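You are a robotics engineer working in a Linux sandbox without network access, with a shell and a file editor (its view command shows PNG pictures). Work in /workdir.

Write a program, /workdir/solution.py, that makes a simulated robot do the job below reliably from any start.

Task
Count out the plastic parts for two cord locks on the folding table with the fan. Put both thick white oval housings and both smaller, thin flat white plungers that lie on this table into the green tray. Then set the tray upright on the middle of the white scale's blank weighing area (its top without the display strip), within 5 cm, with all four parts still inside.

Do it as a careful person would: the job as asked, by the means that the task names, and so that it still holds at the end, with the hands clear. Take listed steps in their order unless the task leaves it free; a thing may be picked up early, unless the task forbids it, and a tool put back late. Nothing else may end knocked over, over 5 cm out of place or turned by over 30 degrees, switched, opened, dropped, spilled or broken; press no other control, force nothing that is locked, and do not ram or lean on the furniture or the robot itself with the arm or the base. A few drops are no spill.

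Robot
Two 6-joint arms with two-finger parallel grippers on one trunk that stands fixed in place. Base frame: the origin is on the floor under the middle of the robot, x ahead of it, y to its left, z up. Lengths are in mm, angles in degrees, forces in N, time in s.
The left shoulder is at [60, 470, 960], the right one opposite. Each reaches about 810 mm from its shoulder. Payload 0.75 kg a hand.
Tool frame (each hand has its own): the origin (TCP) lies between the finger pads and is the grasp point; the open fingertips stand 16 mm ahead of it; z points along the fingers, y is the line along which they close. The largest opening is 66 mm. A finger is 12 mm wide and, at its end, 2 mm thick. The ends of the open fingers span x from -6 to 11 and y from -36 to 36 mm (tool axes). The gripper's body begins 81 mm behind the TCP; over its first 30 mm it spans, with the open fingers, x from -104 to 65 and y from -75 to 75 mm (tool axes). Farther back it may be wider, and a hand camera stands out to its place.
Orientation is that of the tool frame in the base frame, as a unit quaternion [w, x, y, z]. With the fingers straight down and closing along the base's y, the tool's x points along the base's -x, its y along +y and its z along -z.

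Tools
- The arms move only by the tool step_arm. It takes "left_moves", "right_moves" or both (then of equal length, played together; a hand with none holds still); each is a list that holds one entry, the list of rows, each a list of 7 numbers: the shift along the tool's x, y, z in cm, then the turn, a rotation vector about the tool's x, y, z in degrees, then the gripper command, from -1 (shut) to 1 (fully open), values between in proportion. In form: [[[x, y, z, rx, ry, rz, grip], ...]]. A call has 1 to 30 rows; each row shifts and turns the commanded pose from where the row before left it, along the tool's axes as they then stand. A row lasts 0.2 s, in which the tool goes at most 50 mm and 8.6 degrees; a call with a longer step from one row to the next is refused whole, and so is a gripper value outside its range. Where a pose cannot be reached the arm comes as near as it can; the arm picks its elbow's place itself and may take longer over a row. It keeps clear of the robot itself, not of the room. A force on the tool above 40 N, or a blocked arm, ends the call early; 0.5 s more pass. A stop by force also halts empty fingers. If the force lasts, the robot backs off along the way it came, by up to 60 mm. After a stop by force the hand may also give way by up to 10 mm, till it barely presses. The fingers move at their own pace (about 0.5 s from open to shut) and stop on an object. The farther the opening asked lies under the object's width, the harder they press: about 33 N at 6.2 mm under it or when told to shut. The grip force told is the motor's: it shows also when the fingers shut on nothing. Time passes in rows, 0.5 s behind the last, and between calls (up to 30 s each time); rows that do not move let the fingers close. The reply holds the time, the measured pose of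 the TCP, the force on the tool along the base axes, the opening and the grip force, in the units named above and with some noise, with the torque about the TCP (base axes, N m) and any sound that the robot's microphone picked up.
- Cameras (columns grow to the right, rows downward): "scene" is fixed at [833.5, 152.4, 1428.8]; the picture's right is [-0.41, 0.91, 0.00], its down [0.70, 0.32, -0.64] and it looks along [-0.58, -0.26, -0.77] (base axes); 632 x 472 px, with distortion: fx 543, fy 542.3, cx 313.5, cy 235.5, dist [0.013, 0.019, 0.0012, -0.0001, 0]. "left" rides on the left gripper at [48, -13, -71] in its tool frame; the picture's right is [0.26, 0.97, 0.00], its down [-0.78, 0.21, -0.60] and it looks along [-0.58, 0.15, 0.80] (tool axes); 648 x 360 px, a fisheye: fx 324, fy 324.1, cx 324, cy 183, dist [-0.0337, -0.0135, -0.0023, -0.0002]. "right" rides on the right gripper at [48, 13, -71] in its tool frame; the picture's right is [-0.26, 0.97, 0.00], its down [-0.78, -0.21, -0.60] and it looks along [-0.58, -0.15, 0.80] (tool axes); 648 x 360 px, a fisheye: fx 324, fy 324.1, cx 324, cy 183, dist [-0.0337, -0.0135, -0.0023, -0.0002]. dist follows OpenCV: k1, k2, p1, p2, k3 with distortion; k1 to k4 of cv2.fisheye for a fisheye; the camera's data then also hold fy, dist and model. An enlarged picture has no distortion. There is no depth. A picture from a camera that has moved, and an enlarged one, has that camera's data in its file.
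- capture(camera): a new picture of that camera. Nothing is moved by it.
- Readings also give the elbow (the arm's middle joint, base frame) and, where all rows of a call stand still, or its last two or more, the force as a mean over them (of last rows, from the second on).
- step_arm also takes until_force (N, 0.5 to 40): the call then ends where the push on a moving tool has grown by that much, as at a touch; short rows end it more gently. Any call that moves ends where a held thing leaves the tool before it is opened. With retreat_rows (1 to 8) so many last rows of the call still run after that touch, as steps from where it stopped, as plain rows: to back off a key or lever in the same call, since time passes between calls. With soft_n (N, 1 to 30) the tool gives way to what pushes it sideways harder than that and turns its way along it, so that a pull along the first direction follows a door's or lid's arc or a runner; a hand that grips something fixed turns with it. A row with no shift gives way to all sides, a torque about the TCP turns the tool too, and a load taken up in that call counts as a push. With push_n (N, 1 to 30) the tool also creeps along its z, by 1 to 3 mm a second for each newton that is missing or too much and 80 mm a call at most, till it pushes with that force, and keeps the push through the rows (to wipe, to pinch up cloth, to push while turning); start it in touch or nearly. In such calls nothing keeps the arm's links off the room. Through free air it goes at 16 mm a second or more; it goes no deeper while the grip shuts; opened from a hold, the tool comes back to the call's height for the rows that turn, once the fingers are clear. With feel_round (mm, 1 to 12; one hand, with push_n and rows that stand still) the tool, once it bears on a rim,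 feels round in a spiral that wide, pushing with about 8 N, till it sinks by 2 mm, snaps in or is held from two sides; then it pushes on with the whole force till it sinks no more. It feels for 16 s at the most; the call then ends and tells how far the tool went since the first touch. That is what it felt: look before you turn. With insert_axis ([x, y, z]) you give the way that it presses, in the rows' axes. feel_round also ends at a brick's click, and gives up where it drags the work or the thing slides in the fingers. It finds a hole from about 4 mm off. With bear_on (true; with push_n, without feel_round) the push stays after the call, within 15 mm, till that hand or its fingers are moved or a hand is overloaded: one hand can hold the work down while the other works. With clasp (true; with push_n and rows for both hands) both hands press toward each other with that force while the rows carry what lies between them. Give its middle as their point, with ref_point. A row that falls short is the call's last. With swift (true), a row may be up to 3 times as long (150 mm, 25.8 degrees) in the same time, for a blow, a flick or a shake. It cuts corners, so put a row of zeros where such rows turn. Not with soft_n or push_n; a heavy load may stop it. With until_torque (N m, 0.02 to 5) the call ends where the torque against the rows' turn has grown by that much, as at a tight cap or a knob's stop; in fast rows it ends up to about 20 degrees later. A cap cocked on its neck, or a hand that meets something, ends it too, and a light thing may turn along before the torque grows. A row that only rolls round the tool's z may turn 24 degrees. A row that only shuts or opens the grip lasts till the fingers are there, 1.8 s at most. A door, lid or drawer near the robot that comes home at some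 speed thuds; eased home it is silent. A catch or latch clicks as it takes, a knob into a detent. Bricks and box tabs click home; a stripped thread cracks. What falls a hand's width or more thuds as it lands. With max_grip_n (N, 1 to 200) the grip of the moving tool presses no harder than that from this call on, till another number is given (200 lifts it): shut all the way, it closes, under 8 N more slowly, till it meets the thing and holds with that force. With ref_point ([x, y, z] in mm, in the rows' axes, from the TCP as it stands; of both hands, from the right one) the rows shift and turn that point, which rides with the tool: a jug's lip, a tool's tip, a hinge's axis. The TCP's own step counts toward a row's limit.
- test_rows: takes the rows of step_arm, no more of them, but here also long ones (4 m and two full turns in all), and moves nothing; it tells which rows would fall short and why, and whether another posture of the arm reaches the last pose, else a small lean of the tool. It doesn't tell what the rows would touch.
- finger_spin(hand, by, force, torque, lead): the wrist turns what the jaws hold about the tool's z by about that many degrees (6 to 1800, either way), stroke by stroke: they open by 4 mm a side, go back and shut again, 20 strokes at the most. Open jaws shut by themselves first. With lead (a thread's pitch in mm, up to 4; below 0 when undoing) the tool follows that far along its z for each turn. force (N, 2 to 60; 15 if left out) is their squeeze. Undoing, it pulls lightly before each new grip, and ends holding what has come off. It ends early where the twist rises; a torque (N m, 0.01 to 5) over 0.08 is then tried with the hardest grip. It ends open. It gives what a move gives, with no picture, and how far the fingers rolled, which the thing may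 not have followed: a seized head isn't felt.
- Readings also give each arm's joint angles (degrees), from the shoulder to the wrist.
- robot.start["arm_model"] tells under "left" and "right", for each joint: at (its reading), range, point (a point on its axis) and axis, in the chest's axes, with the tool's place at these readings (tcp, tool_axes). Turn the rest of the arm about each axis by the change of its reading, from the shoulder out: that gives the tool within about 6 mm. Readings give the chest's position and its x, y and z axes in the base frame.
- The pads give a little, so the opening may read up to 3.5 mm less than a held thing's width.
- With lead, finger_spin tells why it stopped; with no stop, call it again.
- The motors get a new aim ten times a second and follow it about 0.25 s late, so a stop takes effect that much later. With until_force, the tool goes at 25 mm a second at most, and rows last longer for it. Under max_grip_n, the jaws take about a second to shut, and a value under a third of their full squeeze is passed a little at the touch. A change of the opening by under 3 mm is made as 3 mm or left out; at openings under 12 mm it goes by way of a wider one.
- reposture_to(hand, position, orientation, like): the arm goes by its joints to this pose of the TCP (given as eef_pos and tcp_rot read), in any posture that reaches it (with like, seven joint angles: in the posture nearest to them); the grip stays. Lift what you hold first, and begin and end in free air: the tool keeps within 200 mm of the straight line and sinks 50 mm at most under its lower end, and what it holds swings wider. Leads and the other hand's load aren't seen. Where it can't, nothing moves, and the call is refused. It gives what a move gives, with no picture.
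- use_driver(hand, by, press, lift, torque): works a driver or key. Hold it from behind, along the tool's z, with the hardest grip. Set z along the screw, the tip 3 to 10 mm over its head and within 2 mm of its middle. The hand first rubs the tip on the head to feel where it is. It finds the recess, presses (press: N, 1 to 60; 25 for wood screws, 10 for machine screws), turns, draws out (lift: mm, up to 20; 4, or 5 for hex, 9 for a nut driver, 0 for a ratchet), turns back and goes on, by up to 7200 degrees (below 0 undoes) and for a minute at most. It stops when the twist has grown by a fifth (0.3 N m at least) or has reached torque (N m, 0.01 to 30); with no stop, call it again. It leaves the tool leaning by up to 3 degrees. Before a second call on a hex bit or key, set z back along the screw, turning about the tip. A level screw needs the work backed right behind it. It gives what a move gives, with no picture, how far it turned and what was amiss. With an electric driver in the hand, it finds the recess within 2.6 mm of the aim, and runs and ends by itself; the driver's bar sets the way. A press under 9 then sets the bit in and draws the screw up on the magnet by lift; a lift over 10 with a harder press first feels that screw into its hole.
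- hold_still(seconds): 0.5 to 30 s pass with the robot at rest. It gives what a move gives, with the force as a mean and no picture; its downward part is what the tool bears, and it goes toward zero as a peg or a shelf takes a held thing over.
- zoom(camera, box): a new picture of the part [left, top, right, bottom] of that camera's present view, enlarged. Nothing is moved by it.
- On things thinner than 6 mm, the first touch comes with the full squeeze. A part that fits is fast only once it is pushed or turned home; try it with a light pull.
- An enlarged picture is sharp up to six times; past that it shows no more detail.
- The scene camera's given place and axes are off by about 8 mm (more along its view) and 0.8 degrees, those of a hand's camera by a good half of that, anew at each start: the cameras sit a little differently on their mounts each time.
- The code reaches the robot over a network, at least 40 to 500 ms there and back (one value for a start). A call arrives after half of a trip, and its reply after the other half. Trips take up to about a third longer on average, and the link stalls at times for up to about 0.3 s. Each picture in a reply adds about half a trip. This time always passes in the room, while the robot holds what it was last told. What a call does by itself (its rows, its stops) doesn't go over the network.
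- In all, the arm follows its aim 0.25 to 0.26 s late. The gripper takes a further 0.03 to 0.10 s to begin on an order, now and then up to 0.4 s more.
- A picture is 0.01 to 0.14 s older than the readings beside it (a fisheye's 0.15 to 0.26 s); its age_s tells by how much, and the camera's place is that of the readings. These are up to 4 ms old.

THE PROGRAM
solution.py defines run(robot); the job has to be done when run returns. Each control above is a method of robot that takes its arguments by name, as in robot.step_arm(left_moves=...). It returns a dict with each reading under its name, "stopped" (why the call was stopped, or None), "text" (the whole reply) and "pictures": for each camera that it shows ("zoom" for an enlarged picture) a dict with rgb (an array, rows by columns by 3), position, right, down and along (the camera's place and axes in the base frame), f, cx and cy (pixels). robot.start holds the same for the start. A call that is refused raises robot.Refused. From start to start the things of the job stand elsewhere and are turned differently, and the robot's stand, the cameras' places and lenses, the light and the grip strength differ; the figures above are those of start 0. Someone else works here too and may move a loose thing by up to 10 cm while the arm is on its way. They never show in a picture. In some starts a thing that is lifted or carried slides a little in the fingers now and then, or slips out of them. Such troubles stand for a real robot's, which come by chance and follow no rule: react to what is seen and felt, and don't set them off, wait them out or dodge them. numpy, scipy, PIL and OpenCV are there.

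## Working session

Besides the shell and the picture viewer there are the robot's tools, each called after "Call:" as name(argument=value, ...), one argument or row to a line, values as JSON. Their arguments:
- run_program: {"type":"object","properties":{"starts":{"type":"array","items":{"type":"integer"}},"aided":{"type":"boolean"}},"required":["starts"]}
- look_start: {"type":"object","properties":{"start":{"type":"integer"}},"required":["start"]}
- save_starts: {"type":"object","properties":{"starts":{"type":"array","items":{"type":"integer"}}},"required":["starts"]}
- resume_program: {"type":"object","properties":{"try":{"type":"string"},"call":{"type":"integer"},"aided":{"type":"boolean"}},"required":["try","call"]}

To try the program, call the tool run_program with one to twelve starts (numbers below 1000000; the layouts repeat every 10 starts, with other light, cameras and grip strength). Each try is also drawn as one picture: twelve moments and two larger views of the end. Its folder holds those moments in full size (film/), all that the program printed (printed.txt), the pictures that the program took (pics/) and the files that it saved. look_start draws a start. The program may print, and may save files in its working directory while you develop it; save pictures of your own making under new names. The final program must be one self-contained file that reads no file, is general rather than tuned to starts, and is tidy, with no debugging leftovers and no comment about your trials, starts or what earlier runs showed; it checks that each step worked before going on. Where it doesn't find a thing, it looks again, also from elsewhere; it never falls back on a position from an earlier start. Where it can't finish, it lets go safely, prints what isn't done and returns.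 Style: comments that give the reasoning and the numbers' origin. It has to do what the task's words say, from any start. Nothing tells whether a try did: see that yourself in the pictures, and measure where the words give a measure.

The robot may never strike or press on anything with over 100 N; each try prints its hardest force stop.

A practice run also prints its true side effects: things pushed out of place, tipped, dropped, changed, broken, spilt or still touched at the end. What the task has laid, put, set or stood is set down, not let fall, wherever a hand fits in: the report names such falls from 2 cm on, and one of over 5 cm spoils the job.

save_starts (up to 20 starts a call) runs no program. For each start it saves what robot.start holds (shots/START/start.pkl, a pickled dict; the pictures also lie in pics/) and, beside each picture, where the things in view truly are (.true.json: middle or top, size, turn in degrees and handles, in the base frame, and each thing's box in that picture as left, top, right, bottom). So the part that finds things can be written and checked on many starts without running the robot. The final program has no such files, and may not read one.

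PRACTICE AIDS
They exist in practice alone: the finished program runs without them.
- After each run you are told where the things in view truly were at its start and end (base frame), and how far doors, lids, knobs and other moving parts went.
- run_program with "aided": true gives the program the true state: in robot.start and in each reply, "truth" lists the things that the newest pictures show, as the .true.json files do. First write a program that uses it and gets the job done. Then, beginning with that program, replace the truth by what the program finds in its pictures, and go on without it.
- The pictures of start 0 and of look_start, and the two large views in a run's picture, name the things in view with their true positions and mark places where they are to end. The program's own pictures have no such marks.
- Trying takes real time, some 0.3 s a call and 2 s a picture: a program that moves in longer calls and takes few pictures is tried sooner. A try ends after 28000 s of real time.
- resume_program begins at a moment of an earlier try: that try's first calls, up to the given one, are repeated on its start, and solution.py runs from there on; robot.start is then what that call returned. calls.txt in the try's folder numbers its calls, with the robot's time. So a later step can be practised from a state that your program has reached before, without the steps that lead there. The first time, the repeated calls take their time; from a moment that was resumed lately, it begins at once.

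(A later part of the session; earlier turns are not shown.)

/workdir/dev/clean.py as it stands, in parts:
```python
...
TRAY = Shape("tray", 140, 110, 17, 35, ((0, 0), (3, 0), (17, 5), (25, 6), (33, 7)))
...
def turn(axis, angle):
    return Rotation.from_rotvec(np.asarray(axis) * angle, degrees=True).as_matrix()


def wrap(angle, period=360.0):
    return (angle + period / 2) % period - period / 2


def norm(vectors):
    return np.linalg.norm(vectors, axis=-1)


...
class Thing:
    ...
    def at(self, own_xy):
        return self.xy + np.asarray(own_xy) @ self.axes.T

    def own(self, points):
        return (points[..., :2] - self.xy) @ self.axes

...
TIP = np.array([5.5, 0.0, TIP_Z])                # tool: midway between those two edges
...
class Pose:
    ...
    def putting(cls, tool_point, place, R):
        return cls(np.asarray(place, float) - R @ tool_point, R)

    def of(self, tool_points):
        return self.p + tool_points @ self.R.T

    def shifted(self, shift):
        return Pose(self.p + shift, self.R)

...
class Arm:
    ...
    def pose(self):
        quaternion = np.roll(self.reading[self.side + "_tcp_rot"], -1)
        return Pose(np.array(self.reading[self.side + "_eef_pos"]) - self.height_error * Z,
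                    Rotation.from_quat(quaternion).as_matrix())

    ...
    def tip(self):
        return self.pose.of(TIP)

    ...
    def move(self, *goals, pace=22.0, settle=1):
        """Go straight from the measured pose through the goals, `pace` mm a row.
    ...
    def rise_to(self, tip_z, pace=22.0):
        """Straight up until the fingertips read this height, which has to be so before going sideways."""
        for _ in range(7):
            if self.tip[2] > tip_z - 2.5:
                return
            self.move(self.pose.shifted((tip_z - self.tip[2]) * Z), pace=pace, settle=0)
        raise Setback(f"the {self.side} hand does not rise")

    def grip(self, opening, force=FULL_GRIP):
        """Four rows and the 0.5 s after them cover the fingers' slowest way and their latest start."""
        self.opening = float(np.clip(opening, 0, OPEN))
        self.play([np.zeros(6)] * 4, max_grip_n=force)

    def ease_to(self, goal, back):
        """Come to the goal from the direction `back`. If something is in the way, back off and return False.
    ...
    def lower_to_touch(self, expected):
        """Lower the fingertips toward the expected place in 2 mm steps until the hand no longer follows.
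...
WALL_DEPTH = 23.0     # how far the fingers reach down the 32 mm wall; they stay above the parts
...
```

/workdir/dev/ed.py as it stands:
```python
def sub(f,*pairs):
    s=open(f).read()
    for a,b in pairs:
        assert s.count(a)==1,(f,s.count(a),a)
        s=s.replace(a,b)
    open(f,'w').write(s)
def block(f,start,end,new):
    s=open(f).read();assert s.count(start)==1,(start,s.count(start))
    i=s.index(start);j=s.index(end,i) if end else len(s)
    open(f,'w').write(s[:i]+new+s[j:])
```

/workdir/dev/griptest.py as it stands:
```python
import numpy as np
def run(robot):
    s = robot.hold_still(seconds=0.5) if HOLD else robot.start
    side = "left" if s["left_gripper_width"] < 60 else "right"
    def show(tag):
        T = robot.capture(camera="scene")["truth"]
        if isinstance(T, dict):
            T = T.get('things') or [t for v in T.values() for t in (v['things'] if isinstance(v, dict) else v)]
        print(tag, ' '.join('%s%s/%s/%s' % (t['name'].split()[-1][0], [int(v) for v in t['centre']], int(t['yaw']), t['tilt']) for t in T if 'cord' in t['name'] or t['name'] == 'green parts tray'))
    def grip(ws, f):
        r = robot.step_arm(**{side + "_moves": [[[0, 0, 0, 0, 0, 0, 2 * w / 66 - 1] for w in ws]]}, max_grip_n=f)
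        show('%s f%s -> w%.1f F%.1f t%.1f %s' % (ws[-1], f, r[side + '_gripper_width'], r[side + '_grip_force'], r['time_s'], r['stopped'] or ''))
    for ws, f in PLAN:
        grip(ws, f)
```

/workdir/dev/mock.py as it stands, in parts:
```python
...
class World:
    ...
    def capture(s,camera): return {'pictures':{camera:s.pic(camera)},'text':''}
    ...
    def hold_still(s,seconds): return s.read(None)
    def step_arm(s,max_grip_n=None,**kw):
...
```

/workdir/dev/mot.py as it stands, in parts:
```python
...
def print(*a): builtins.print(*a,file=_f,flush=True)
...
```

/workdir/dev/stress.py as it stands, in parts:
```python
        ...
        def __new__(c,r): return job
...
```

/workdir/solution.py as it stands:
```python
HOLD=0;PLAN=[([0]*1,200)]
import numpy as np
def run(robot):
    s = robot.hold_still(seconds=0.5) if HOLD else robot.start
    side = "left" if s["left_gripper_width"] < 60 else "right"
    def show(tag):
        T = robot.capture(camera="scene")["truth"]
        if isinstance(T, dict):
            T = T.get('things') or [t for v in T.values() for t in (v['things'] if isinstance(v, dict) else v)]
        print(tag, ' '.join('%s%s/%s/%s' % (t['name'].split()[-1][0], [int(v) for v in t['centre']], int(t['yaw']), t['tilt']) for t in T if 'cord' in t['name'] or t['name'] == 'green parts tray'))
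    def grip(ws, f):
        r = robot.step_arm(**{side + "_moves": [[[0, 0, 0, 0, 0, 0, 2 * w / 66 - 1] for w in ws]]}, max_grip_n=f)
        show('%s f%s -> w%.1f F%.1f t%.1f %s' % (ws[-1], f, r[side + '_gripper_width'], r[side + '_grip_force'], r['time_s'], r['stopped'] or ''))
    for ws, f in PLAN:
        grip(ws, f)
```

View /tmp/m.png

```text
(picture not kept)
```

```bash
cd /workdir/dev; (echo "HOLD=0;PLAN=[([0]*1,200)]"; cat griptest.py) > ../solution.py
```

```text
(no output)
```

Call:
resume_program(
  try="023_start302",
  call=330,
  aided=true,
)

```text
start 302: the program ran to its end; ended at 330 s after 2 calls; force stops 0; side effects: pass tray is still touched; picture: runs/025_start302/film.png
truly, at the start (base frame, mm): cord lock housing middle [276.0, -88.0, 704.0], turned -84.0 degrees; pass tray top [463.0, -114.0, 704.0], turned -85.0 degrees; cord lock plunger middle [378.0, -62.0, 702.0], turned 173.0 degrees; cord lock housing middle [344.0, -206.0, 704.0], turned -66.0 degrees; cord lock plunger middle [357.0, -161.0, 702.0], turned 165.0 degrees; green parts tray middle [463.0, -114.0, 717.0], turned -85.0 degrees; kitchen scale pan top [488.0, 140.0, 718.0], turned -90.0 degrees; desk fan vanes middle [696.0, -256.0, 965.0], turned to -0.0 degrees (shut 0.0, open 180.0); kitchen scale tare button middle [384.0, 85.0, 719.0], slid to -0.0 (shut 0.0, open 2.0); desk fan middle [689.0, -215.0, 899.0], turned 10.0 degrees; beaker of tea middle [400.0, -500.0, 753.0], turned -90.0 degrees; spray bottle trigger middle [406.0, -614.0, 925.0], turned to -0.0 degrees (shut 0.0, open 20.0); kitchen scale middle [470.0, 140.0, 709.0], turned -90.0 degrees; desk fan speed dial middle [701.0, -284.0, 747.0], turned to 0.0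 degrees (shut 0.0, open 120.0); folding table middle [549.0, -251.0, 350.0], turned -84.0 degrees; spray bottle middle [410.0, -650.0, 835.0], turned -84.0 degrees
truly, at the end (base frame, mm): cord lock housing middle [464.0, -113.0, 708.0], turned -82.0 degrees; pass tray top [479.0, -109.0, 705.0], turned -83.0 degrees; cord lock plunger middle [499.0, -80.0, 707.0], turned -139.0 degrees; cord lock housing middle [461.0, -84.0, 708.0], turned -167.0 degrees; cord lock plunger middle [490.0, -110.0, 707.0], turned 130.0 degrees; green parts tray middle [479.0, -109.0, 718.0], turned -83.0 degrees; kitchen scale pan top [488.0, 140.0, 718.0], turned -90.0 degrees; kitchen scale tare button middle [384.0, 85.0, 719.0], slid to -0.0 (shut 0.0, open 2.0); folding table middle [549.0, -251.0, 350.0], turned -84.0 degrees; kitchen scale middle [470.0, 140.0, 709.0], turned -90.0 degrees; desk fan middle [689.0, -215.0, 899.0], turned 10.0 degrees; desk fan speed dial middle [701.0, -284.0, 747.0], turned to 0.0 degrees (shut 0.0, open 120.0); desk fan vanes middle [696.0, -256.0, 965.0], turned to 0.0 degrees (shut 0.0, open 180.0); beaker of tea middle [400.0, -500.0, 753.0], turned -90.0 degrees
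truly, parts that move: desk fan vanes turns from 0 (shut) to 180 (open) degrees: -0 at the start, -0 to -0 on the way, 0 at the end; kitchen scale tare button slides from 0 (shut) to 2 (open) mm: -0 at the start, -0 to -0 on the way, -0 at the end; spray bottle trigger turns from 0 (shut) to 20 (open) degrees: -0 at the start, -0 to -0 on the way, -0 at the end; desk fan speed dial turns from 0 (shut) to 120 (open) degrees: 0 at the start, 0 to 0 on the way, 0 at the end
0 f200 -> w1.9 F26.6 t329.8  h[464, -113, 708]/-82/1 p[499, -80, 707]/-139/1 h[461, -84, 708]/-167/1 p[490, -110, 707]/130/1 t[479, -109, 718]/-83/1
```

Call:
resume_program(
  try="023_start302",
  call=332,
  aided=true,
)

```text
start 302: the program ran to its end; ended at 332 s after 2 calls; force stops 0; side effects: pass tray is still touched; picture: runs/026_start302/film.png
truly, at the start (base frame, mm): cord lock housing middle [276.0, -88.0, 704.0], turned -84.0 degrees; pass tray top [463.0, -114.0, 704.0], turned -85.0 degrees; cord lock plunger middle [378.0, -62.0, 702.0], turned 173.0 degrees; cord lock housing middle [344.0, -206.0, 704.0], turned -66.0 degrees; cord lock plunger middle [357.0, -161.0, 702.0], turned 165.0 degrees; green parts tray middle [463.0, -114.0, 717.0], turned -85.0 degrees; kitchen scale pan top [488.0, 140.0, 718.0], turned -90.0 degrees; desk fan vanes middle [696.0, -256.0, 965.0], turned to -0.0 degrees (shut 0.0, open 180.0); kitchen scale tare button middle [384.0, 85.0, 719.0], slid to -0.0 (shut 0.0, open 2.0); desk fan middle [689.0, -215.0, 899.0], turned 10.0 degrees; beaker of tea middle [400.0, -500.0, 753.0], turned -90.0 degrees; spray bottle trigger middle [406.0, -614.0, 925.0], turned to -0.0 degrees (shut 0.0, open 20.0); kitchen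 scale middle [470.0, 140.0, 709.0], turned -90.0 degrees; desk fan speed dial middle [701.0, -284.0, 747.0], turned to 0.0 degrees (shut 0.0, open 120.0); folding table middle [549.0, -251.0, 350.0], turned -84.0 degrees; spray bottle middle [410.0, -650.0, 835.0], turned -84.0 degrees
truly, at the end (base frame, mm): cord lock housing middle [464.0, -114.0, 749.0], turned -82.0 degrees; pass tray top [480.0, -110.0, 745.0], turned -83.0 degrees; cord lock plunger middle [499.0, -81.0, 747.0], turned -139.0 degrees; cord lock housing middle [461.0, -85.0, 749.0], turned -167.0 degrees; cord lock plunger middle [490.0, -111.0, 747.0], turned 130.0 degrees; green parts tray middle [479.0, -110.0, 759.0], turned -83.0 degrees; kitchen scale pan top [488.0, 140.0, 718.0], turned -90.0 degrees; kitchen scale tare button middle [384.0, 85.0, 719.0], slid to -0.0 (shut 0.0, open 2.0); folding table middle [549.0, -251.0, 350.0], turned -84.0 degrees; kitchen scale middle [470.0, 140.0, 709.0], turned -90.0 degrees; desk fan middle [689.0, -215.0, 899.0], turned 10.0 degrees; desk fan speed dial middle [701.0, -284.0, 747.0], turned to 0.0 degrees (shut 0.0, open 120.0); desk fan vanes middle [696.0, -256.0, 965.0], turned to 0.0 degrees (shut 0.0, open 180.0); beaker of tea middle [400.0, -500.0, 753.0], turned -90.0 degrees
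truly, parts that move: desk fan vanes turns from 0 (shut) to 180 (open) degrees: -0 at the start, -0 to -0 on the way, 0 at the end; kitchen scale tare button slides from 0 (shut) to 2 (open) mm: -0 at the start, -0 to -0 on the way, -0 at the end; spray bottle trigger turns from 0 (shut) to 20 (open) degrees: -0 at the start, -0 to -0 on the way, -0 at the end; desk fan speed dial turns from 0 (shut) to 120 (open) degrees: 0 at the start, 0 to 0 on the way, 0 at the end
0 f200 -> w1.9 F26.9 t332.3  h[464, -114, 749]/-82/1 p[499, -81, 747]/-139/1 h[461, -85, 749]/-167/1 p[490, -111, 747]/130/1 t[479, -110, 759]/-83/1
```

```bash
head -3 /workdir/solution.py
```

```text
HOLD=0;PLAN=[([0]*1,200)]
import numpy as np
def run(robot):
```

```bash
cd /workdir/dev; cat > cycletest.py <<'EOF'

def run(robot):
    s = robot.start
    side = "left" if s["left_gripper_width"] < 60 else "right"
    arm = Arm.__new__(Arm)
    arm.robot, arm.side, arm.reading, arm.opening, arm.sense, arm.height_error = robot, side, s, 36.0, np.array([0, 1., 0]), 0.0
    arm.shoulder = np.array([60, 470 if side == "left" else -470, 960.])
    F = open("log.txt", "w")
    def state(r):
        T = r["truth"]
        if isinstance(T, dict):
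            T = T.get('things') or [t for v in T.values() for t in (v['things'] if isinstance(v, dict) else v)]
        t = [t for t in T if t['name'] == 'green parts tray'][0]
        tray = Thing(TRAY, np.array(t['centre'][:2]), t['yaw'])
        return tray, [(tray.own(np.array(p['centre'])), p['yaw'] - t['yaw']) for p in T if 'cord' in p['name']], t['tilt']
    last = [state(robot.capture(camera="scene"))]
    def jolt():
        a, b = last[0], state(arm.reading); last[0] = b
        if len(a[1]) != len(b[1]): return 'n%d>%d' % (len(a[1]), len(b[1]))
        return '%3.0f/%3.0f t%d' % (max(norm(p[0] - q[0]) for p, q in zip(a[1], b[1])), max(abs(wrap(p[1] - q[1])) for p, q in zip(a[1], b[1])), b[2])
    P0, T0 = arm.pose, last[0][0]
    rng = np.random.default_rng(1)
    def rows(ws, f):
        arm.reading = robot.step_arm(**{side + "_moves": [[[0, 0, 0, 0, 0, 0, 2 * w / 66 - 1] for w in ws]]}, max_grip_n=f); arm.opening = ws[-1]
    for i in range(N):
        name = list(METHODS)[i % len(METHODS)]
        roll, pace, plan = METHODS[name]
        tray = last[0][0]
        R = turn(Z, wrap(tray.yaw - T0.yaw)) @ P0.R
        off, dz = rng.uniform(-3, 5), rng.uniform(-3, 1)
        ref = TIP - WALL_DEPTH * Z
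        p = np.append(tray.at(T0.own(P0.of(ref))), P0.of(ref)[2] + dz)
        out = np.sign(R[:2, 1] @ (p[:2] - tray.xy))
        goal = Pose.putting(ref, p + off * out * R[:, 1] * [1, 1, 0], R @ turn(X, roll * out))
        try:
            for _ in range(2): arm.move(goal, pace=6, settle=0)
            L = ['%-8s off %4.1f dz %4.1f' % (name, off, dz), jolt()]
            for ws, f in plan: rows(ws, f)
            L += ['grip', jolt(), 'shift %.0f' % norm(last[0][0].xy - tray.xy), 'w%.1f F%.0f' % (arm.width, arm.reading[side + '_grip_force'])]
            held = arm.pose.shifted(np.append(T0.xy - [25, 0] - last[0][0].xy, 0))
            arm.rise_to(arm.tip[2] + 41, pace=pace); L += ['lift', jolt()]
            arm.move(held.shifted(10 * Z), pace=6, settle=0); arm.lower_to_touch(held.of(TIP)); L += ['down', jolt()]
            for o in (14, 28, 36): arm.grip(o)
            L += ['open', jolt(), 'in', sum(abs(p[0][0]) < 65 and abs(p[0][1]) < 50 for p in last[0][1])]
        except Setback as e:
            L += ['SETBACK', e]; arm.grip(36)
        print(*L, file=F, flush=True)
EOF
(cat clean.py; echo "N=60;METHODS={'snap':(0,8,[([0]*4,200)]),'soft':(0,8,[([0]*8,5),([0]*4,200)]),'ramp':(0,8,[([32,28,24,20,16,12,0,0,0,0],200)])}"; cat cycletest.py) > ../solution.py
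```

```text
(no output)
```

Call:
resume_program(
  try="023_start302",
  call=329,
  aided=true,
)

```text
start 302: the program ran to its end; ended at 1662 s after 1210 calls; force stops 0; side effects: none; picture: runs/027_start302/film.png
truly, at the start (base frame, mm): cord lock housing middle [276.0, -88.0, 704.0], turned -84.0 degrees; pass tray top [463.0, -114.0, 704.0], turned -85.0 degrees; cord lock plunger middle [378.0, -62.0, 702.0], turned 173.0 degrees; cord lock housing middle [344.0, -206.0, 704.0], turned -66.0 degrees; cord lock plunger middle [357.0, -161.0, 702.0], turned 165.0 degrees; green parts tray middle [463.0, -114.0, 717.0], turned -85.0 degrees; kitchen scale pan top [488.0, 140.0, 718.0], turned -90.0 degrees; desk fan vanes middle [696.0, -256.0, 965.0], turned to -0.0 degrees (shut 0.0, open 180.0); kitchen scale tare button middle [384.0, 85.0, 719.0], slid to -0.0 (shut 0.0, open 2.0); desk fan middle [689.0, -215.0, 899.0], turned 10.0 degrees; beaker of tea middle [400.0, -500.0, 753.0], turned -90.0 degrees; spray bottle trigger middle [406.0, -614.0, 925.0], turned to -0.0 degrees (shut 0.0, open 20.0); kitchen scale middle [470.0, 140.0, 709.0], turned -90.0 degrees; desk fan speed dial middle [701.0, -284.0, 747.0], turned to 0.0 degrees (shut 0.0, open 120.0); folding table middle [549.0, -251.0, 350.0], turned -84.0 degrees; spray bottle middle [410.0, -650.0, 835.0], turned -84.0 degrees
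truly, at the end (base frame, mm): cord lock housing middle [423.0, -98.0, 708.0], turned -117.0 degrees; pass tray top [448.0, -112.0, 704.0], turned -116.0 degrees; cord lock plunger middle [669.0, -94.0, 702.0], turned 3.0 degrees; cord lock housing middle [432.0, -78.0, 708.0], turned -11.0 degrees; cord lock plunger middle [544.0, -70.0, 702.0], turned -77.0 degrees; green parts tray middle [448.0, -112.0, 717.0], turned -116.0 degrees; kitchen scale pan top [488.0, 140.0, 718.0], turned -90.0 degrees; kitchen scale tare button middle [384.0, 85.0, 719.0], slid to -0.0 (shut 0.0, open 2.0); kitchen scale middle [470.0, 140.0, 709.0], turned -90.0 degrees; folding table middle [549.0, -251.0, 350.0], turned -84.0 degrees; desk fan middle [689.0, -215.0, 899.0], turned 10.0 degrees; desk fan speed dial middle [701.0, -284.0, 747.0], turned to 0.0 degrees (shut 0.0, open 120.0); desk fan vanes middle [696.0, -256.0, 965.0], turned to 0.0 degrees (shut 0.0, open 180.0); beaker of tea middle [400.0, -500.0, 753.0], turned -90.0 degrees
truly, parts that move: desk fan vanes turns from 0 (shut) to 180 (open) degrees: -0 at the start, -0 to -0 on the way, 0 at the end; kitchen scale tare button slides from 0 (shut) to 2 (open) mm: -0 at the start, -0 to -0 on the way, -0 at the end; spray bottle trigger turns from 0 (shut) to 20 (open) degrees: -0 at the start, -0 to -0 on the way, -0 at the end; desk fan speed dial turns from 0 (shut) to 120 (open) degrees: 0 at the start, 0 to 0 on the way, 0 at the end
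```

```bash
cd /workdir/runs; sort -s -k1,1 $(ls -d 0*_start302 | tail -1)/log.txt
```

```text
ramp     off -0.5 dz -1.3   0/  0 t0 grip   9/  1 t1 shift 8 w1.9 F27 lift   1/  0 t1 down   7/  0 t1 open   3/  2 t0 in 2
ramp     off  3.0 dz -0.8   0/  0 t0 grip   7/  1 t1 shift 5 w1.9 F27 lift   3/  0 t1 down   5/  0 t1 open   1/  0 t0 in 2
ramp     off -1.9 dz -1.4   0/  0 t0 grip  14/  2 t1 shift 10 w1.9 F28 lift   2/  0 t1 down  14/  1 t2 open   0/  0 t0 in 2
ramp     off  0.9 dz  0.9   0/  0 t0 grip  11/  1 t1 shift 9 w1.9 F27 lift   1/  0 t1 down   9/  1 t2 open   1/  0 t0 in 2
ramp     off -1.7 dz  0.9   0/  0 t0 grip  13/  1 t2 shift 12 w1.9 F28 lift   1/  0 t1 down  13/  0 t2 open   0/  0 t0 in 2
ramp     off  1.9 dz  0.7   0/  0 t0 grip  10/  1 t1 shift 8 w1.9 F27 lift   1/  0 t1 down   9/  1 t2 open   4/  3 t0 in 2
ramp     off  2.1 dz  0.4   0/  0 t0 grip  11/  1 t1 shift 9 w1.9 F26 lift   1/  0 t1 down  10/  1 t1 open   1/  0 t0 in 2
ramp     off  1.1 dz  0.0   0/  0 t0 grip  12/  1 t1 shift 9 w1.9 F27 lift   1/  1 t1 down   9/  1 t3 open   2/  0 t0 in 2
ramp     off -1.5 dz  0.2   0/  0 t0 grip  14/  1 t1 shift 12 w1.9 F27 lift   3/  0 t1 down  11/  0 t2 open   1/  0 t0 in 2
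ramp     off  4.0 dz -1.1   0/  0 t0 grip  11/  1 t2 shift 9 w1.9 F27 lift   6/  1 t2 down  13/  1 t3 open   0/  0 t0 in 2
ramp     off  3.7 dz -1.9   0/  0 t0 grip  11/  1 t2 shift 9 w1.9 F27 lift   4/  1 t2 down  12/  1 t3 open   1/  0 t0 in 2
ramp     off -1.8 dz -1.1   0/  0 t0 grip  15/  1 t1 shift 13 w1.9 F28 lift   4/  0 t1 down  16/  1 t2 open   1/  0 t0 in 2
ramp     off  2.4 dz  0.7   0/  0 t0 grip  11/  1 t2 shift 9 w1.9 F27 lift   1/  0 t2 down   9/  0 t2 open   0/  0 t0 in 2
ramp     off  3.1 dz -2.2   2/  1 t0 grip  11/  1 t1 shift 9 w1.9 F27 lift   1/  0 t1 down   9/  1 t2 open   1/  0 t0 in 2
ramp     off  0.0 dz -1.7   0/  0 t0 grip  13/  1 t2 shift 10 w1.9 F27 lift   2/  0 t2 down   9/  1 t2 open   1/  1 t0 in 2
ramp     off -0.9 dz -1.3   1/  0 t0 grip  15/  1 t1 shift 13 w1.9 F27 lift   1/  1 t2 down  14/  1 t2 open   1/  0 t0 in 2
ramp     off  2.2 dz -1.3   6/  1 t0 grip  11/  1 t1 shift 9 w1.9 F27 lift   3/  0 t1 down  17/  1 t2 open   0/  0 t0 in 2
ramp     off  1.3 dz -2.2   0/  0 t0 grip  13/  2 t2 shift 10 w1.9 F27 lift   4/  1 t2 down  15/  1 t3 open   1/  0 t0 in 2
ramp     off -0.9 dz  0.1   0/  0 t0 grip  16/  1 t2 shift 13 w1.9 F27 lift   1/  0 t2 down  15/  1 t2 open   1/  0 t0 in 2
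ramp     off  2.3 dz -1.2   1/  0 t0 grip  11/  5 t2 shift 9 w1.9 F27 lift   1/  1 t2 down  10/  1 t2 open   0/  0 t0 in 2
snap     off  1.1 dz  0.8   0/  0 t0 grip   1/  1 t1 shift 6 w1.9 F27 lift   1/  0 t1 down   1/  1 t2 open   1/  0 t0 in 4
snap     off  3.6 dz -1.4   0/  0 t0 grip   6/  1 t1 shift 4 w1.9 F27 lift   1/  0 t1 down   5/  0 t1 open   1/  0 t0 in 2
snap     off -0.4 dz  0.2   0/  0 t0 grip  11/  1 t2 shift 10 w1.9 F27 lift   4/  0 t1 down   9/  0 t2 open   2/  0 t0 in 2
snap     off -1.4 dz -2.0   0/  0 t0 grip  11/  1 t1 shift 10 w1.9 F27 lift   2/  0 t1 down   9/  0 t2 open   1/  0 t0 in 2
snap     off  4.7 dz -0.1   0/  0 t0 grip   8/  1 t1 shift 5 w1.9 F27 lift   2/  0 t1 down   4/  0 t2 open   0/  0 t0 in 2
snap     off  1.1 dz -2.5   0/  0 t0 grip   9/  1 t1 shift 7 w1.9 F27 lift  35/169 t2 down   7/  1 t1 open   2/  4 t0 in 2
snap     off -2.7 dz -0.9   0/  0 t0 grip  14/  1 t1 shift 12 w1.9 F27 lift   2/  1 t1 down  15/  1 t2 open   1/  1 t0 in 2
snap     off  1.7 dz -2.0   0/  0 t0 grip  11/  1 t2 shift 9 w1.9 F27 lift   1/  0 t2 down   8/  1 t2 open   1/  0 t0 in 2
snap     off -1.8 dz  0.3   0/  0 t0 grip  15/  1 t2 shift 13 w1.9 F27 lift   1/  0 t1 down  14/  1 t2 open   1/  1 t0 in 2
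snap     off -1.5 dz -2.7   0/  0 t0 grip  12/  1 t1 shift 10 w1.9 F27 lift   2/  0 t1 down  11/  1 t2 open   0/  0 t0 in 2
snap     off -0.8 dz -3.0   0/  0 t0 grip  14/  2 t2 shift 12 w1.9 F27 lift   5/  0 t2 down  15/  1 t2 open   0/  0 t0 in 2
snap     off -1.3 dz -0.4   0/  0 t0 grip  14/  1 t1 shift 12 w1.9 F27 lift   3/  0 t1 down  12/  0 t2 open   1/  0 t0 in 2
snap     off  4.2 dz -1.3   0/  0 t0 grip  10/  2 t2 shift 8 w1.9 F27 lift   3/  0 t1 down  11/  1 t2 open   1/  0 t0 in 2
snap     off  3.6 dz  0.5   0/  0 t0 grip  11/  1 t2 shift 8 w1.9 F27 lift   3/  1 t2 down  13/  1 t2 open   1/  0 t0 in 2
snap     off  3.7 dz -2.7   0/  0 t0 grip   9/  1 t2 shift 7 w1.9 F27 lift   3/  0 t2 down   6/  0 t2 open   3/  3 t0 in 2
snap     off  2.5 dz -2.3   0/  0 t0 grip  12/  1 t2 shift 9 w1.9 F28 lift   4/  0 t2 down  12/  1 t2 open   0/  0 t0 in 2
snap     off -2.2 dz -0.5   0/  0 t0 grip  15/  1 t2 shift 13 w1.9 F27 lift   2/  1 t2 down  14/  1 t2 open   1/  2 t0 in 2
snap     off  3.9 dz -0.5   0/  0 t0 grip  10/  1 t2 shift 7 w1.9 F27 lift   4/  0 t2 down  11/  1 t3 open   1/  0 t0 in 2
snap     off  5.0 dz -2.0   0/  0 t0 grip   9/  1 t2 shift 7 w1.9 F27 lift   1/  1 t1 down   9/  1 t2 open   2/  1 t0 in 2
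snap     off  2.6 dz -2.5   0/  0 t0 grip  11/  1 t2 shift 9 w1.9 F27 lift   3/  0 t2 down  12/  1 t3 open   1/  0 t0 in 2
soft     off -1.8 dz  0.8   0/  0 t0 grip   3/  1 t1 shift 11 w1.9 F27 lift 193/154 t1 down  11/  1 t2 open   4/  2 t0 in 2
soft     off  1.4 dz -2.9   0/  0 t0 grip   9/  1 t2 shift 8 w1.9 F27 lift   2/  0 t1 down   8/  0 t2 open   2/  1 t0 in 2
soft     off -0.6 dz -1.2   0/  0 t0 grip  12/  1 t1 shift 10 w1.9 F27 lift   3/  0 t1 down  10/  0 t2 open   1/  0 t0 in 2
soft     off  3.0 dz -1.9   0/  0 t0 grip   9/  1 t1 shift 7 w1.9 F27 lift   2/  0 t1 down   6/  0 t2 open   0/  0 t0 in 2
soft     off  1.3 dz -1.9   0/  0 t0 grip  10/  1 t1 shift 9 w2.6 F6 lift   4/  1 t1 down  12/  1 t2 open   0/  0 t0 in 2
soft     off  2.0 dz  0.1   0/  0 t0 grip  10/  1 t1 shift 8 w1.9 F27 lift   1/  0 t1 down   9/  0 t1 open   2/  1 t0 in 2
soft     off  0.7 dz -2.8   0/  0 t0 grip  10/  1 t1 shift 9 w1.9 F27 lift   2/  0 t1 down   7/  0 t2 open   1/  0 t0 in 2
soft     off  3.7 dz -1.0   0/  0 t0 grip   9/  1 t1 shift 7 w2.6 F6 lift   1/  0 t1 down   7/  0 t1 open   1/  1 t0 in 2
soft     off  2.5 dz  0.1   0/  0 t0 grip  12/  1 t2 shift 9 w1.9 F27 lift   1/  1 t2 down  12/  1 t2 open   1/  0 t0 in 2
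soft     off  3.8 dz  0.4   0/  0 t0 grip  11/  1 t2 shift 9 w2.2 F15 lift   2/  0 t1 down   8/  1 t2 open   1/  0 t0 in 2
soft     off  2.2 dz -0.1   0/  0 t0 grip  11/  1 t1 shift 9 w1.9 F27 lift   1/  1 t1 down   9/  0 t2 open   0/  0 t0 in 2
soft     off  3.4 dz  0.9   0/  0 t0 grip  11/  1 t2 shift 9 w1.9 F27 lift   3/  1 t2 down  11/  1 t2 open   1/  0 t0 in 2
soft     off  1.7 dz -2.9   0/  0 t0 grip  10/  1 t2 shift 8 w1.9 F27 lift   4/  0 t1 down  11/  1 t2 open   1/  0 t0 in 2
soft     off  2.3 dz -2.0   0/  0 t0 grip  11/  1 t2 shift 9 w1.9 F27 lift   4/  0 t2 down  11/  1 t2 open   2/  1 t0 in 2
soft     off  3.6 dz -2.3   0/  0 t0 grip  11/  1 t2 shift 8 w1.9 F27 lift   2/  0 t1 down   9/  0 t3 open   1/  0 t0 in 2
soft     off  0.2 dz -3.0   0/  0 t0 grip  14/  1 t2 shift 12 w1.9 F27 lift   4/  1 t2 down  14/  1 t2 open   4/  1 t0 in 2
soft     off  0.0 dz -0.1   0/  0 t0 grip  14/  1 t1 shift 12 w2.6 F7 lift   1/  0 t1 down  14/  0 t1 open  12/  9 t0 in 2
soft     off  3.5 dz -1.6   0/  0 t0 grip   9/  1 t1 shift 7 w1.9 F27 lift   4/  0 t1 down   8/  0 t2 open   1/  0 t0 in 2
soft     off -0.9 dz -2.7   0/  0 t0 grip  15/  1 t2 shift 13 w1.9 F27 lift   1/  0 t2 down  16/  1 t2 open   0/  0 t0 in 2
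soft     off  0.0 dz -1.3   0/  0 t0 grip  13/  2 t2 shift 10 w1.9 F28 lift   1/  0 t2 down  15/  1 t3 open  11/  2 t0 in 2
```

```bash
cd /workdir/dev; cat > cycletest2.py <<'EOF'

def run(robot):
    s = robot.start
    side = "left" if s["left_gripper_width"] < 60 else "right"
    arm = Arm.__new__(Arm)
    arm.robot, arm.side, arm.reading, arm.opening, arm.sense, arm.height_error = robot, side, s, 36.0, np.array([0, 1., 0]), 0.0
    arm.shoulder = np.array([60, 470 if side == "left" else -470, 960.])
    F = open("log.txt", "w")
    def state(r):
        T = r["truth"]
        if isinstance(T, dict):
            T = T.get('things') or [t for v in T.values() for t in (v['things'] if isinstance(v, dict) else v)]
        t = [t for t in T if t['name'] == 'green parts tray'][0]
        tray = Thing(TRAY, np.array(t['centre'][:2]), t['yaw'])
        return tray, [(tray.own(np.array(p['centre'])), p['yaw'] - t['yaw'], p['centre'][2] - t['centre'][2]) for p in T if 'cord' in p['name']], t['tilt'], t['centre'][2]
    last = [state(robot.capture(camera="scene"))]
    inside = lambda p: abs(p[0][0]) < 65 and abs(p[0][1]) < 50
    def jolt():
        a, b = last[0], state(arm.reading); last[0] = b
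        P = [(p, q) for p, q in zip(a[1], b[1]) if inside(p)]
        d, y, z = max(norm(p[0] - q[0]) for p, q in P), max(abs(wrap(p[1] - q[1])) for p, q in P), max(abs(p[2] - q[2]) for p, q in P)
        return '%s%.0f/%.0f/%.0f t%d o%.0f w%.1f' % ('EVENT ' * int(d > 8 or y > 20 or z > 6 or b[2] > 7), d, y, z, b[2], b[3] - arm.tip[2], arm.width)
    P0, T0 = arm.pose, last[0][0]
    rng = np.random.default_rng(SEED)
    for i in range(N):
        name = list(METHODS)[i % len(METHODS)]
        force, steps, pace = METHODS[name]
        idle = rng.choice([0, 0, 1, 3])
        L = [name, i, 'idle', idle]
        try:
            arm.grip(0, force); L += ['| grip', jolt()]
            if idle: arm.reading = robot.hold_still(seconds=float(idle))
            held = Pose(np.append(arm.pose.p[:2] + T0.xy - [25, 0] - last[0][0].xy, P0.p[2]), P0.R)
            z = arm.tip[2]
            for h in steps:
                arm.rise_to(z + h, pace=pace); L += ['| lift', jolt()]
            arm.move(held.shifted(4 * Z), pace=8, settle=0); L += ['| down', jolt()]
            arm.move(held, pace=8, settle=0)
            arm.grip(16); L += ['| open', jolt()]
        except Setback as e:
            L += ['SETBACK', e]; arm.grip(30)
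        except ValueError:
            break
        print(*L, 'in', sum(map(inside, last[0][1])), file=F, flush=True)
EOF
(cat clean.py; echo "SEED=1;N=300;METHODS={'weak':(8,[41],8),'steps':(200,[6,12,22,41],4)}"; cat cycletest2.py) > ../solution.py
```

```text
(no output)
```

Call:
resume_program(
  try="023_start302",
  call=329,
  aided=true,
)

```text
start 302: the program ran to its end; ended at 1609 s after 715 calls; force stops 0; side effects: none; picture: runs/028_start302/film.png
truly, at the start (base frame, mm): cord lock housing middle [276.0, -88.0, 704.0], turned -84.0 degrees; pass tray top [463.0, -114.0, 704.0], turned -85.0 degrees; cord lock plunger middle [378.0, -62.0, 702.0], turned 173.0 degrees; cord lock housing middle [344.0, -206.0, 704.0], turned -66.0 degrees; cord lock plunger middle [357.0, -161.0, 702.0], turned 165.0 degrees; green parts tray middle [463.0, -114.0, 717.0], turned -85.0 degrees; kitchen scale pan top [488.0, 140.0, 718.0], turned -90.0 degrees; desk fan vanes middle [696.0, -256.0, 965.0], turned to -0.0 degrees (shut 0.0, open 180.0); kitchen scale tare button middle [384.0, 85.0, 719.0], slid to -0.0 (shut 0.0, open 2.0); desk fan middle [689.0, -215.0, 899.0], turned 10.0 degrees; beaker of tea middle [400.0, -500.0, 753.0], turned -90.0 degrees; spray bottle trigger middle [406.0, -614.0, 925.0], turned to -0.0 degrees (shut 0.0, open 20.0); kitchen scale middle [470.0, 140.0, 709.0], turned -90.0 degrees; desk fan speed dial middle [701.0, -284.0, 747.0], turned to 0.0 degrees (shut 0.0, open 120.0); folding table middle [549.0, -251.0, 350.0], turned -84.0 degrees; spray bottle middle [410.0, -650.0, 835.0], turned -84.0 degrees
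truly, at the end (base frame, mm): cord lock housing middle [444.0, -115.0, 708.0], turned -81.0 degrees; pass tray top [456.0, -111.0, 704.0], turned -84.0 degrees; cord lock plunger middle [470.0, -85.0, 706.0], turned -134.0 degrees; cord lock housing middle [442.0, -90.0, 708.0], turned -168.0 degrees; cord lock plunger middle [471.0, -112.0, 706.0], turned 128.0 degrees; green parts tray middle [456.0, -111.0, 717.0], turned -84.0 degrees; kitchen scale pan top [488.0, 140.0, 718.0], turned -90.0 degrees; kitchen scale tare button middle [384.0, 85.0, 719.0], slid to -0.0 (shut 0.0, open 2.0); folding table middle [549.0, -251.0, 350.0], turned -84.0 degrees; kitchen scale middle [470.0, 140.0, 709.0], turned -90.0 degrees; desk fan middle [689.0, -215.0, 899.0], turned 10.0 degrees; desk fan speed dial middle [701.0, -284.0, 747.0], turned to 0.0 degrees (shut 0.0, open 120.0); beaker of tea middle [400.0, -500.0, 753.0], turned -90.0 degrees; desk fan vanes middle [696.0, -256.0, 965.0], turned to 0.0 degrees (shut 0.0, open 180.0)
truly, parts that move: desk fan vanes turns from 0 (shut) to 180 (open) degrees: -0 at the start, -0 to -0 on the way, 0 at the end; kitchen scale tare button slides from 0 (shut) to 2 (open) mm: -0 at the start, -0 to -0 on the way, -0 at the end; spray bottle trigger turns from 0 (shut) to 20 (open) degrees: -0 at the start, -0 to -0 on the way, -0 at the end; desk fan speed dial turns from 0 (shut) to 120 (open) degrees: 0 at the start, 0 to 0 on the way, 0 at the end
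```

```bash
cd /workdir/runs; f=$(ls -d 0*_start302 | tail -1)/log.txt; wc -l $f; head -4 $f; tail -2 $f; echo; grep "EVENT\|SETB" $f | head -30
```

```text
300 028_start302/log.txt
weak 0 idle 0 | grip 2/0/1 t1 o4 w2.6 | lift 1/0/1 t1 o3 w2.6 | down 0/0/0 t1 o4 w2.6 | open 2/1/1 t0 o3 w15.5 in 4
steps 1 idle 1 | grip 1/0/1 t1 o5 w1.9 | lift 1/0/1 t1 o4 w1.9 | lift 0/0/0 t2 o4 w1.9 | lift 1/0/0 t1 o4 w1.9 | lift 1/0/1 t1 o4 w1.9 | down 1/0/1 t1 o4 w1.9 | open 1/2/1 t0 o0 w15.9 in 4
weak 2 idle 3 | grip 1/1/1 t2 o3 w2.2 | lift 1/1/1 t1 o1 w2.2 | down 1/1/1 t1 o2 w2.2 | open 1/1/1 t0 o2 w16.3 in 4
steps 3 idle 3 | grip 1/1/1 t1 o4 w1.9 | lift 1/1/1 t2 o3 w1.9 | lift 1/1/0 t2 o3 w1.9 | lift 1/1/1 t2 o4 w1.9 | lift 1/1/1 t2 o3 w1.9 | down 1/1/1 t1 o3 w1.9 | open 1/0/1 t0 o0 w15.9 in 4
weak 298 idle 3 SETBACK the fingers are shut on nothing in 4
steps 299 idle 0 SETBACK the fingers are shut on nothing in 4

weak 20 idle 3 | grip 1/0/1 t1 o4 w2.2 SETBACK stopped in row 6 (right hand): the held thing left the tool; the commanded pose is now the measured one in 4
steps 21 idle 3 SETBACK the fingers are shut on nothing in 4
weak 22 idle 3 SETBACK the fingers are shut on nothing in 4
steps 23 idle 1 SETBACK the fingers are shut on nothing in 4
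weak 24 idle 3 SETBACK the fingers are shut on nothing in 4
steps 25 idle 0 SETBACK the fingers are shut on nothing in 4
weak 26 idle 0 SETBACK the fingers are shut on nothing in 4
steps 27 idle 3 SETBACK the fingers are shut on nothing in 4
weak 28 idle 0 SETBACK the fingers are shut on nothing in 4
steps 29 idle 0 SETBACK the fingers are shut on nothing in 4
weak 30 idle 0 SETBACK the fingers are shut on nothing in 4
steps 31 idle 0 SETBACK the fingers are shut on nothing in 4
weak 32 idle 3 SETBACK the fingers are shut on nothing in 4
steps 33 idle 0 SETBACK the fingers are shut on nothing in 4
weak 34 idle 0 SETBACK the fingers are shut on nothing in 4
steps 35 idle 0 SETBACK the fingers are shut on nothing in 4
weak 36 idle 3 SETBACK the fingers are shut on nothing in 4
steps 37 idle 0 SETBACK the fingers are shut on nothing in 4
weak 38 idle 1 SETBACK the fingers are shut on nothing in 4
steps 39 idle 0 SETBACK the fingers are shut on nothing in 4
weak 40 idle 0 SETBACK the fingers are shut on nothing in 4
steps 41 idle 3 SETBACK the fingers are shut on nothing in 4
weak 42 idle 0 SETBACK the fingers are shut on nothing in 4
steps 43 idle 0 SETBACK the fingers are shut on nothing in 4
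weak 44 idle 0 SETBACK the fingers are shut on nothing in 4
steps 45 idle 0 SETBACK the fingers are shut on nothing in 4
weak 46 idle 0 SETBACK the fingers are shut on nothing in 4
steps 47 idle 3 SETBACK the fingers are shut on nothing in 4
weak 48 idle 1 SETBACK the fingers are shut on nothing in 4
steps 49 idle 3 SETBACK the fingers are shut on nothing in 4
```

```bash
cd /workdir/dev; python3 - <<'EOF'
from ed import *
sub('cycletest2.py',('''            L += ['SETBACK', e]; arm.grip(30)
''','''            L += ['SETBACK', str(e)[:60], jolt(), 'tray z', last[0][3], 'tip z %.0f' % arm.tip[2]]; arm.grip(36); jolt()
            goal = P0.shifted(np.append(last[0][0].xy - T0.xy, 0))
            arm.move(goal.shifted(40 * Z), pace=8); arm.move(goal.shifted(33 * Z), pace=8); arm.ease_to(goal, Z); jolt()
'''),("arm.tip[2], arm.width)","arm.tip[2], arm.width, arm.reading[side + '_wrist_force'][2])"),("o%.0f w%.1f'","o%.0f w%.1f F%.0f'"))
EOF
(cat clean.py; echo "SEED=2;N=200;METHODS={'steps':(200,[6,12,20,30],4)}"; cat cycletest2.py) > ../solution.py
```

```text
(no output)
```

Call:
resume_program(
  try="023_start302",
  call=329,
  aided=true,
)

```text
start 302: the program ran to its end; ended at 703 s after 309 calls; force stops 0; side effects: pass tray is still touched; picture: runs/029_start302/film.png
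truly, at the start (base frame, mm): cord lock housing middle [276.0, -88.0, 704.0], turned -84.0 degrees; pass tray top [463.0, -114.0, 704.0], turned -85.0 degrees; cord lock plunger middle [378.0, -62.0, 702.0], turned 173.0 degrees; cord lock housing middle [344.0, -206.0, 704.0], turned -66.0 degrees; cord lock plunger middle [357.0, -161.0, 702.0], turned 165.0 degrees; green parts tray middle [463.0, -114.0, 717.0], turned -85.0 degrees; kitchen scale pan top [488.0, 140.0, 718.0], turned -90.0 degrees; desk fan vanes middle [696.0, -256.0, 965.0], turned to -0.0 degrees (shut 0.0, open 180.0); kitchen scale tare button middle [384.0, 85.0, 719.0], slid to -0.0 (shut 0.0, open 2.0); desk fan middle [689.0, -215.0, 899.0], turned 10.0 degrees; beaker of tea middle [400.0, -500.0, 753.0], turned -90.0 degrees; spray bottle trigger middle [406.0, -614.0, 925.0], turned to -0.0 degrees (shut 0.0, open 20.0); kitchen scale middle [470.0, 140.0, 709.0], turned -90.0 degrees; desk fan speed dial middle [701.0, -284.0, 747.0], turned to 0.0 degrees (shut 0.0, open 120.0); folding table middle [549.0, -251.0, 350.0], turned -84.0 degrees; spray bottle middle [410.0, -650.0, 835.0], turned -84.0 degrees
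truly, at the end (base frame, mm): cord lock housing middle [550.0, -91.0, 704.0], turned -84.0 degrees; pass tray top [449.0, -109.0, 705.0], turned -83.0 degrees; cord lock plunger middle [535.0, -78.0, 702.0], turned -114.0 degrees; cord lock plunger middle [614.0, -48.0, 702.0], turned 178.0 degrees; green parts tray middle [449.0, -109.0, 718.0], turned -83.0 degrees; kitchen scale pan top [488.0, 140.0, 718.0], turned -90.0 degrees; kitchen scale tare button middle [384.0, 85.0, 719.0], slid to -0.0 (shut 0.0, open 2.0); folding table middle [549.0, -251.0, 350.0], turned -84.0 degrees; kitchen scale middle [470.0, 140.0, 709.0], turned -90.0 degrees; desk fan middle [689.0, -215.0, 899.0], turned 10.0 degrees; desk fan speed dial middle [701.0, -284.0, 747.0], turned to 0.0 degrees (shut 0.0, open 120.0); beaker of tea middle [400.0, -500.0, 753.0], turned -90.0 degrees; desk fan vanes middle [696.0, -256.0, 965.0], turned to 0.0 degrees (shut 0.0, open 180.0)
truly, parts that move: desk fan vanes turns from 0 (shut) to 180 (open) degrees: -0 at the start, -0 to -0 on the way, 0 at the end; kitchen scale tare button slides from 0 (shut) to 2 (open) mm: -0 at the start, -0 to -0 on the way, -0 at the end; spray bottle trigger turns from 0 (shut) to 20 (open) degrees: -0 at the start, -0 to -0 on the way, -0 at the end; desk fan speed dial turns from 0 (shut) to 120 (open) degrees: 0 at the start, 0 to 0 on the way, 0 at the end
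```

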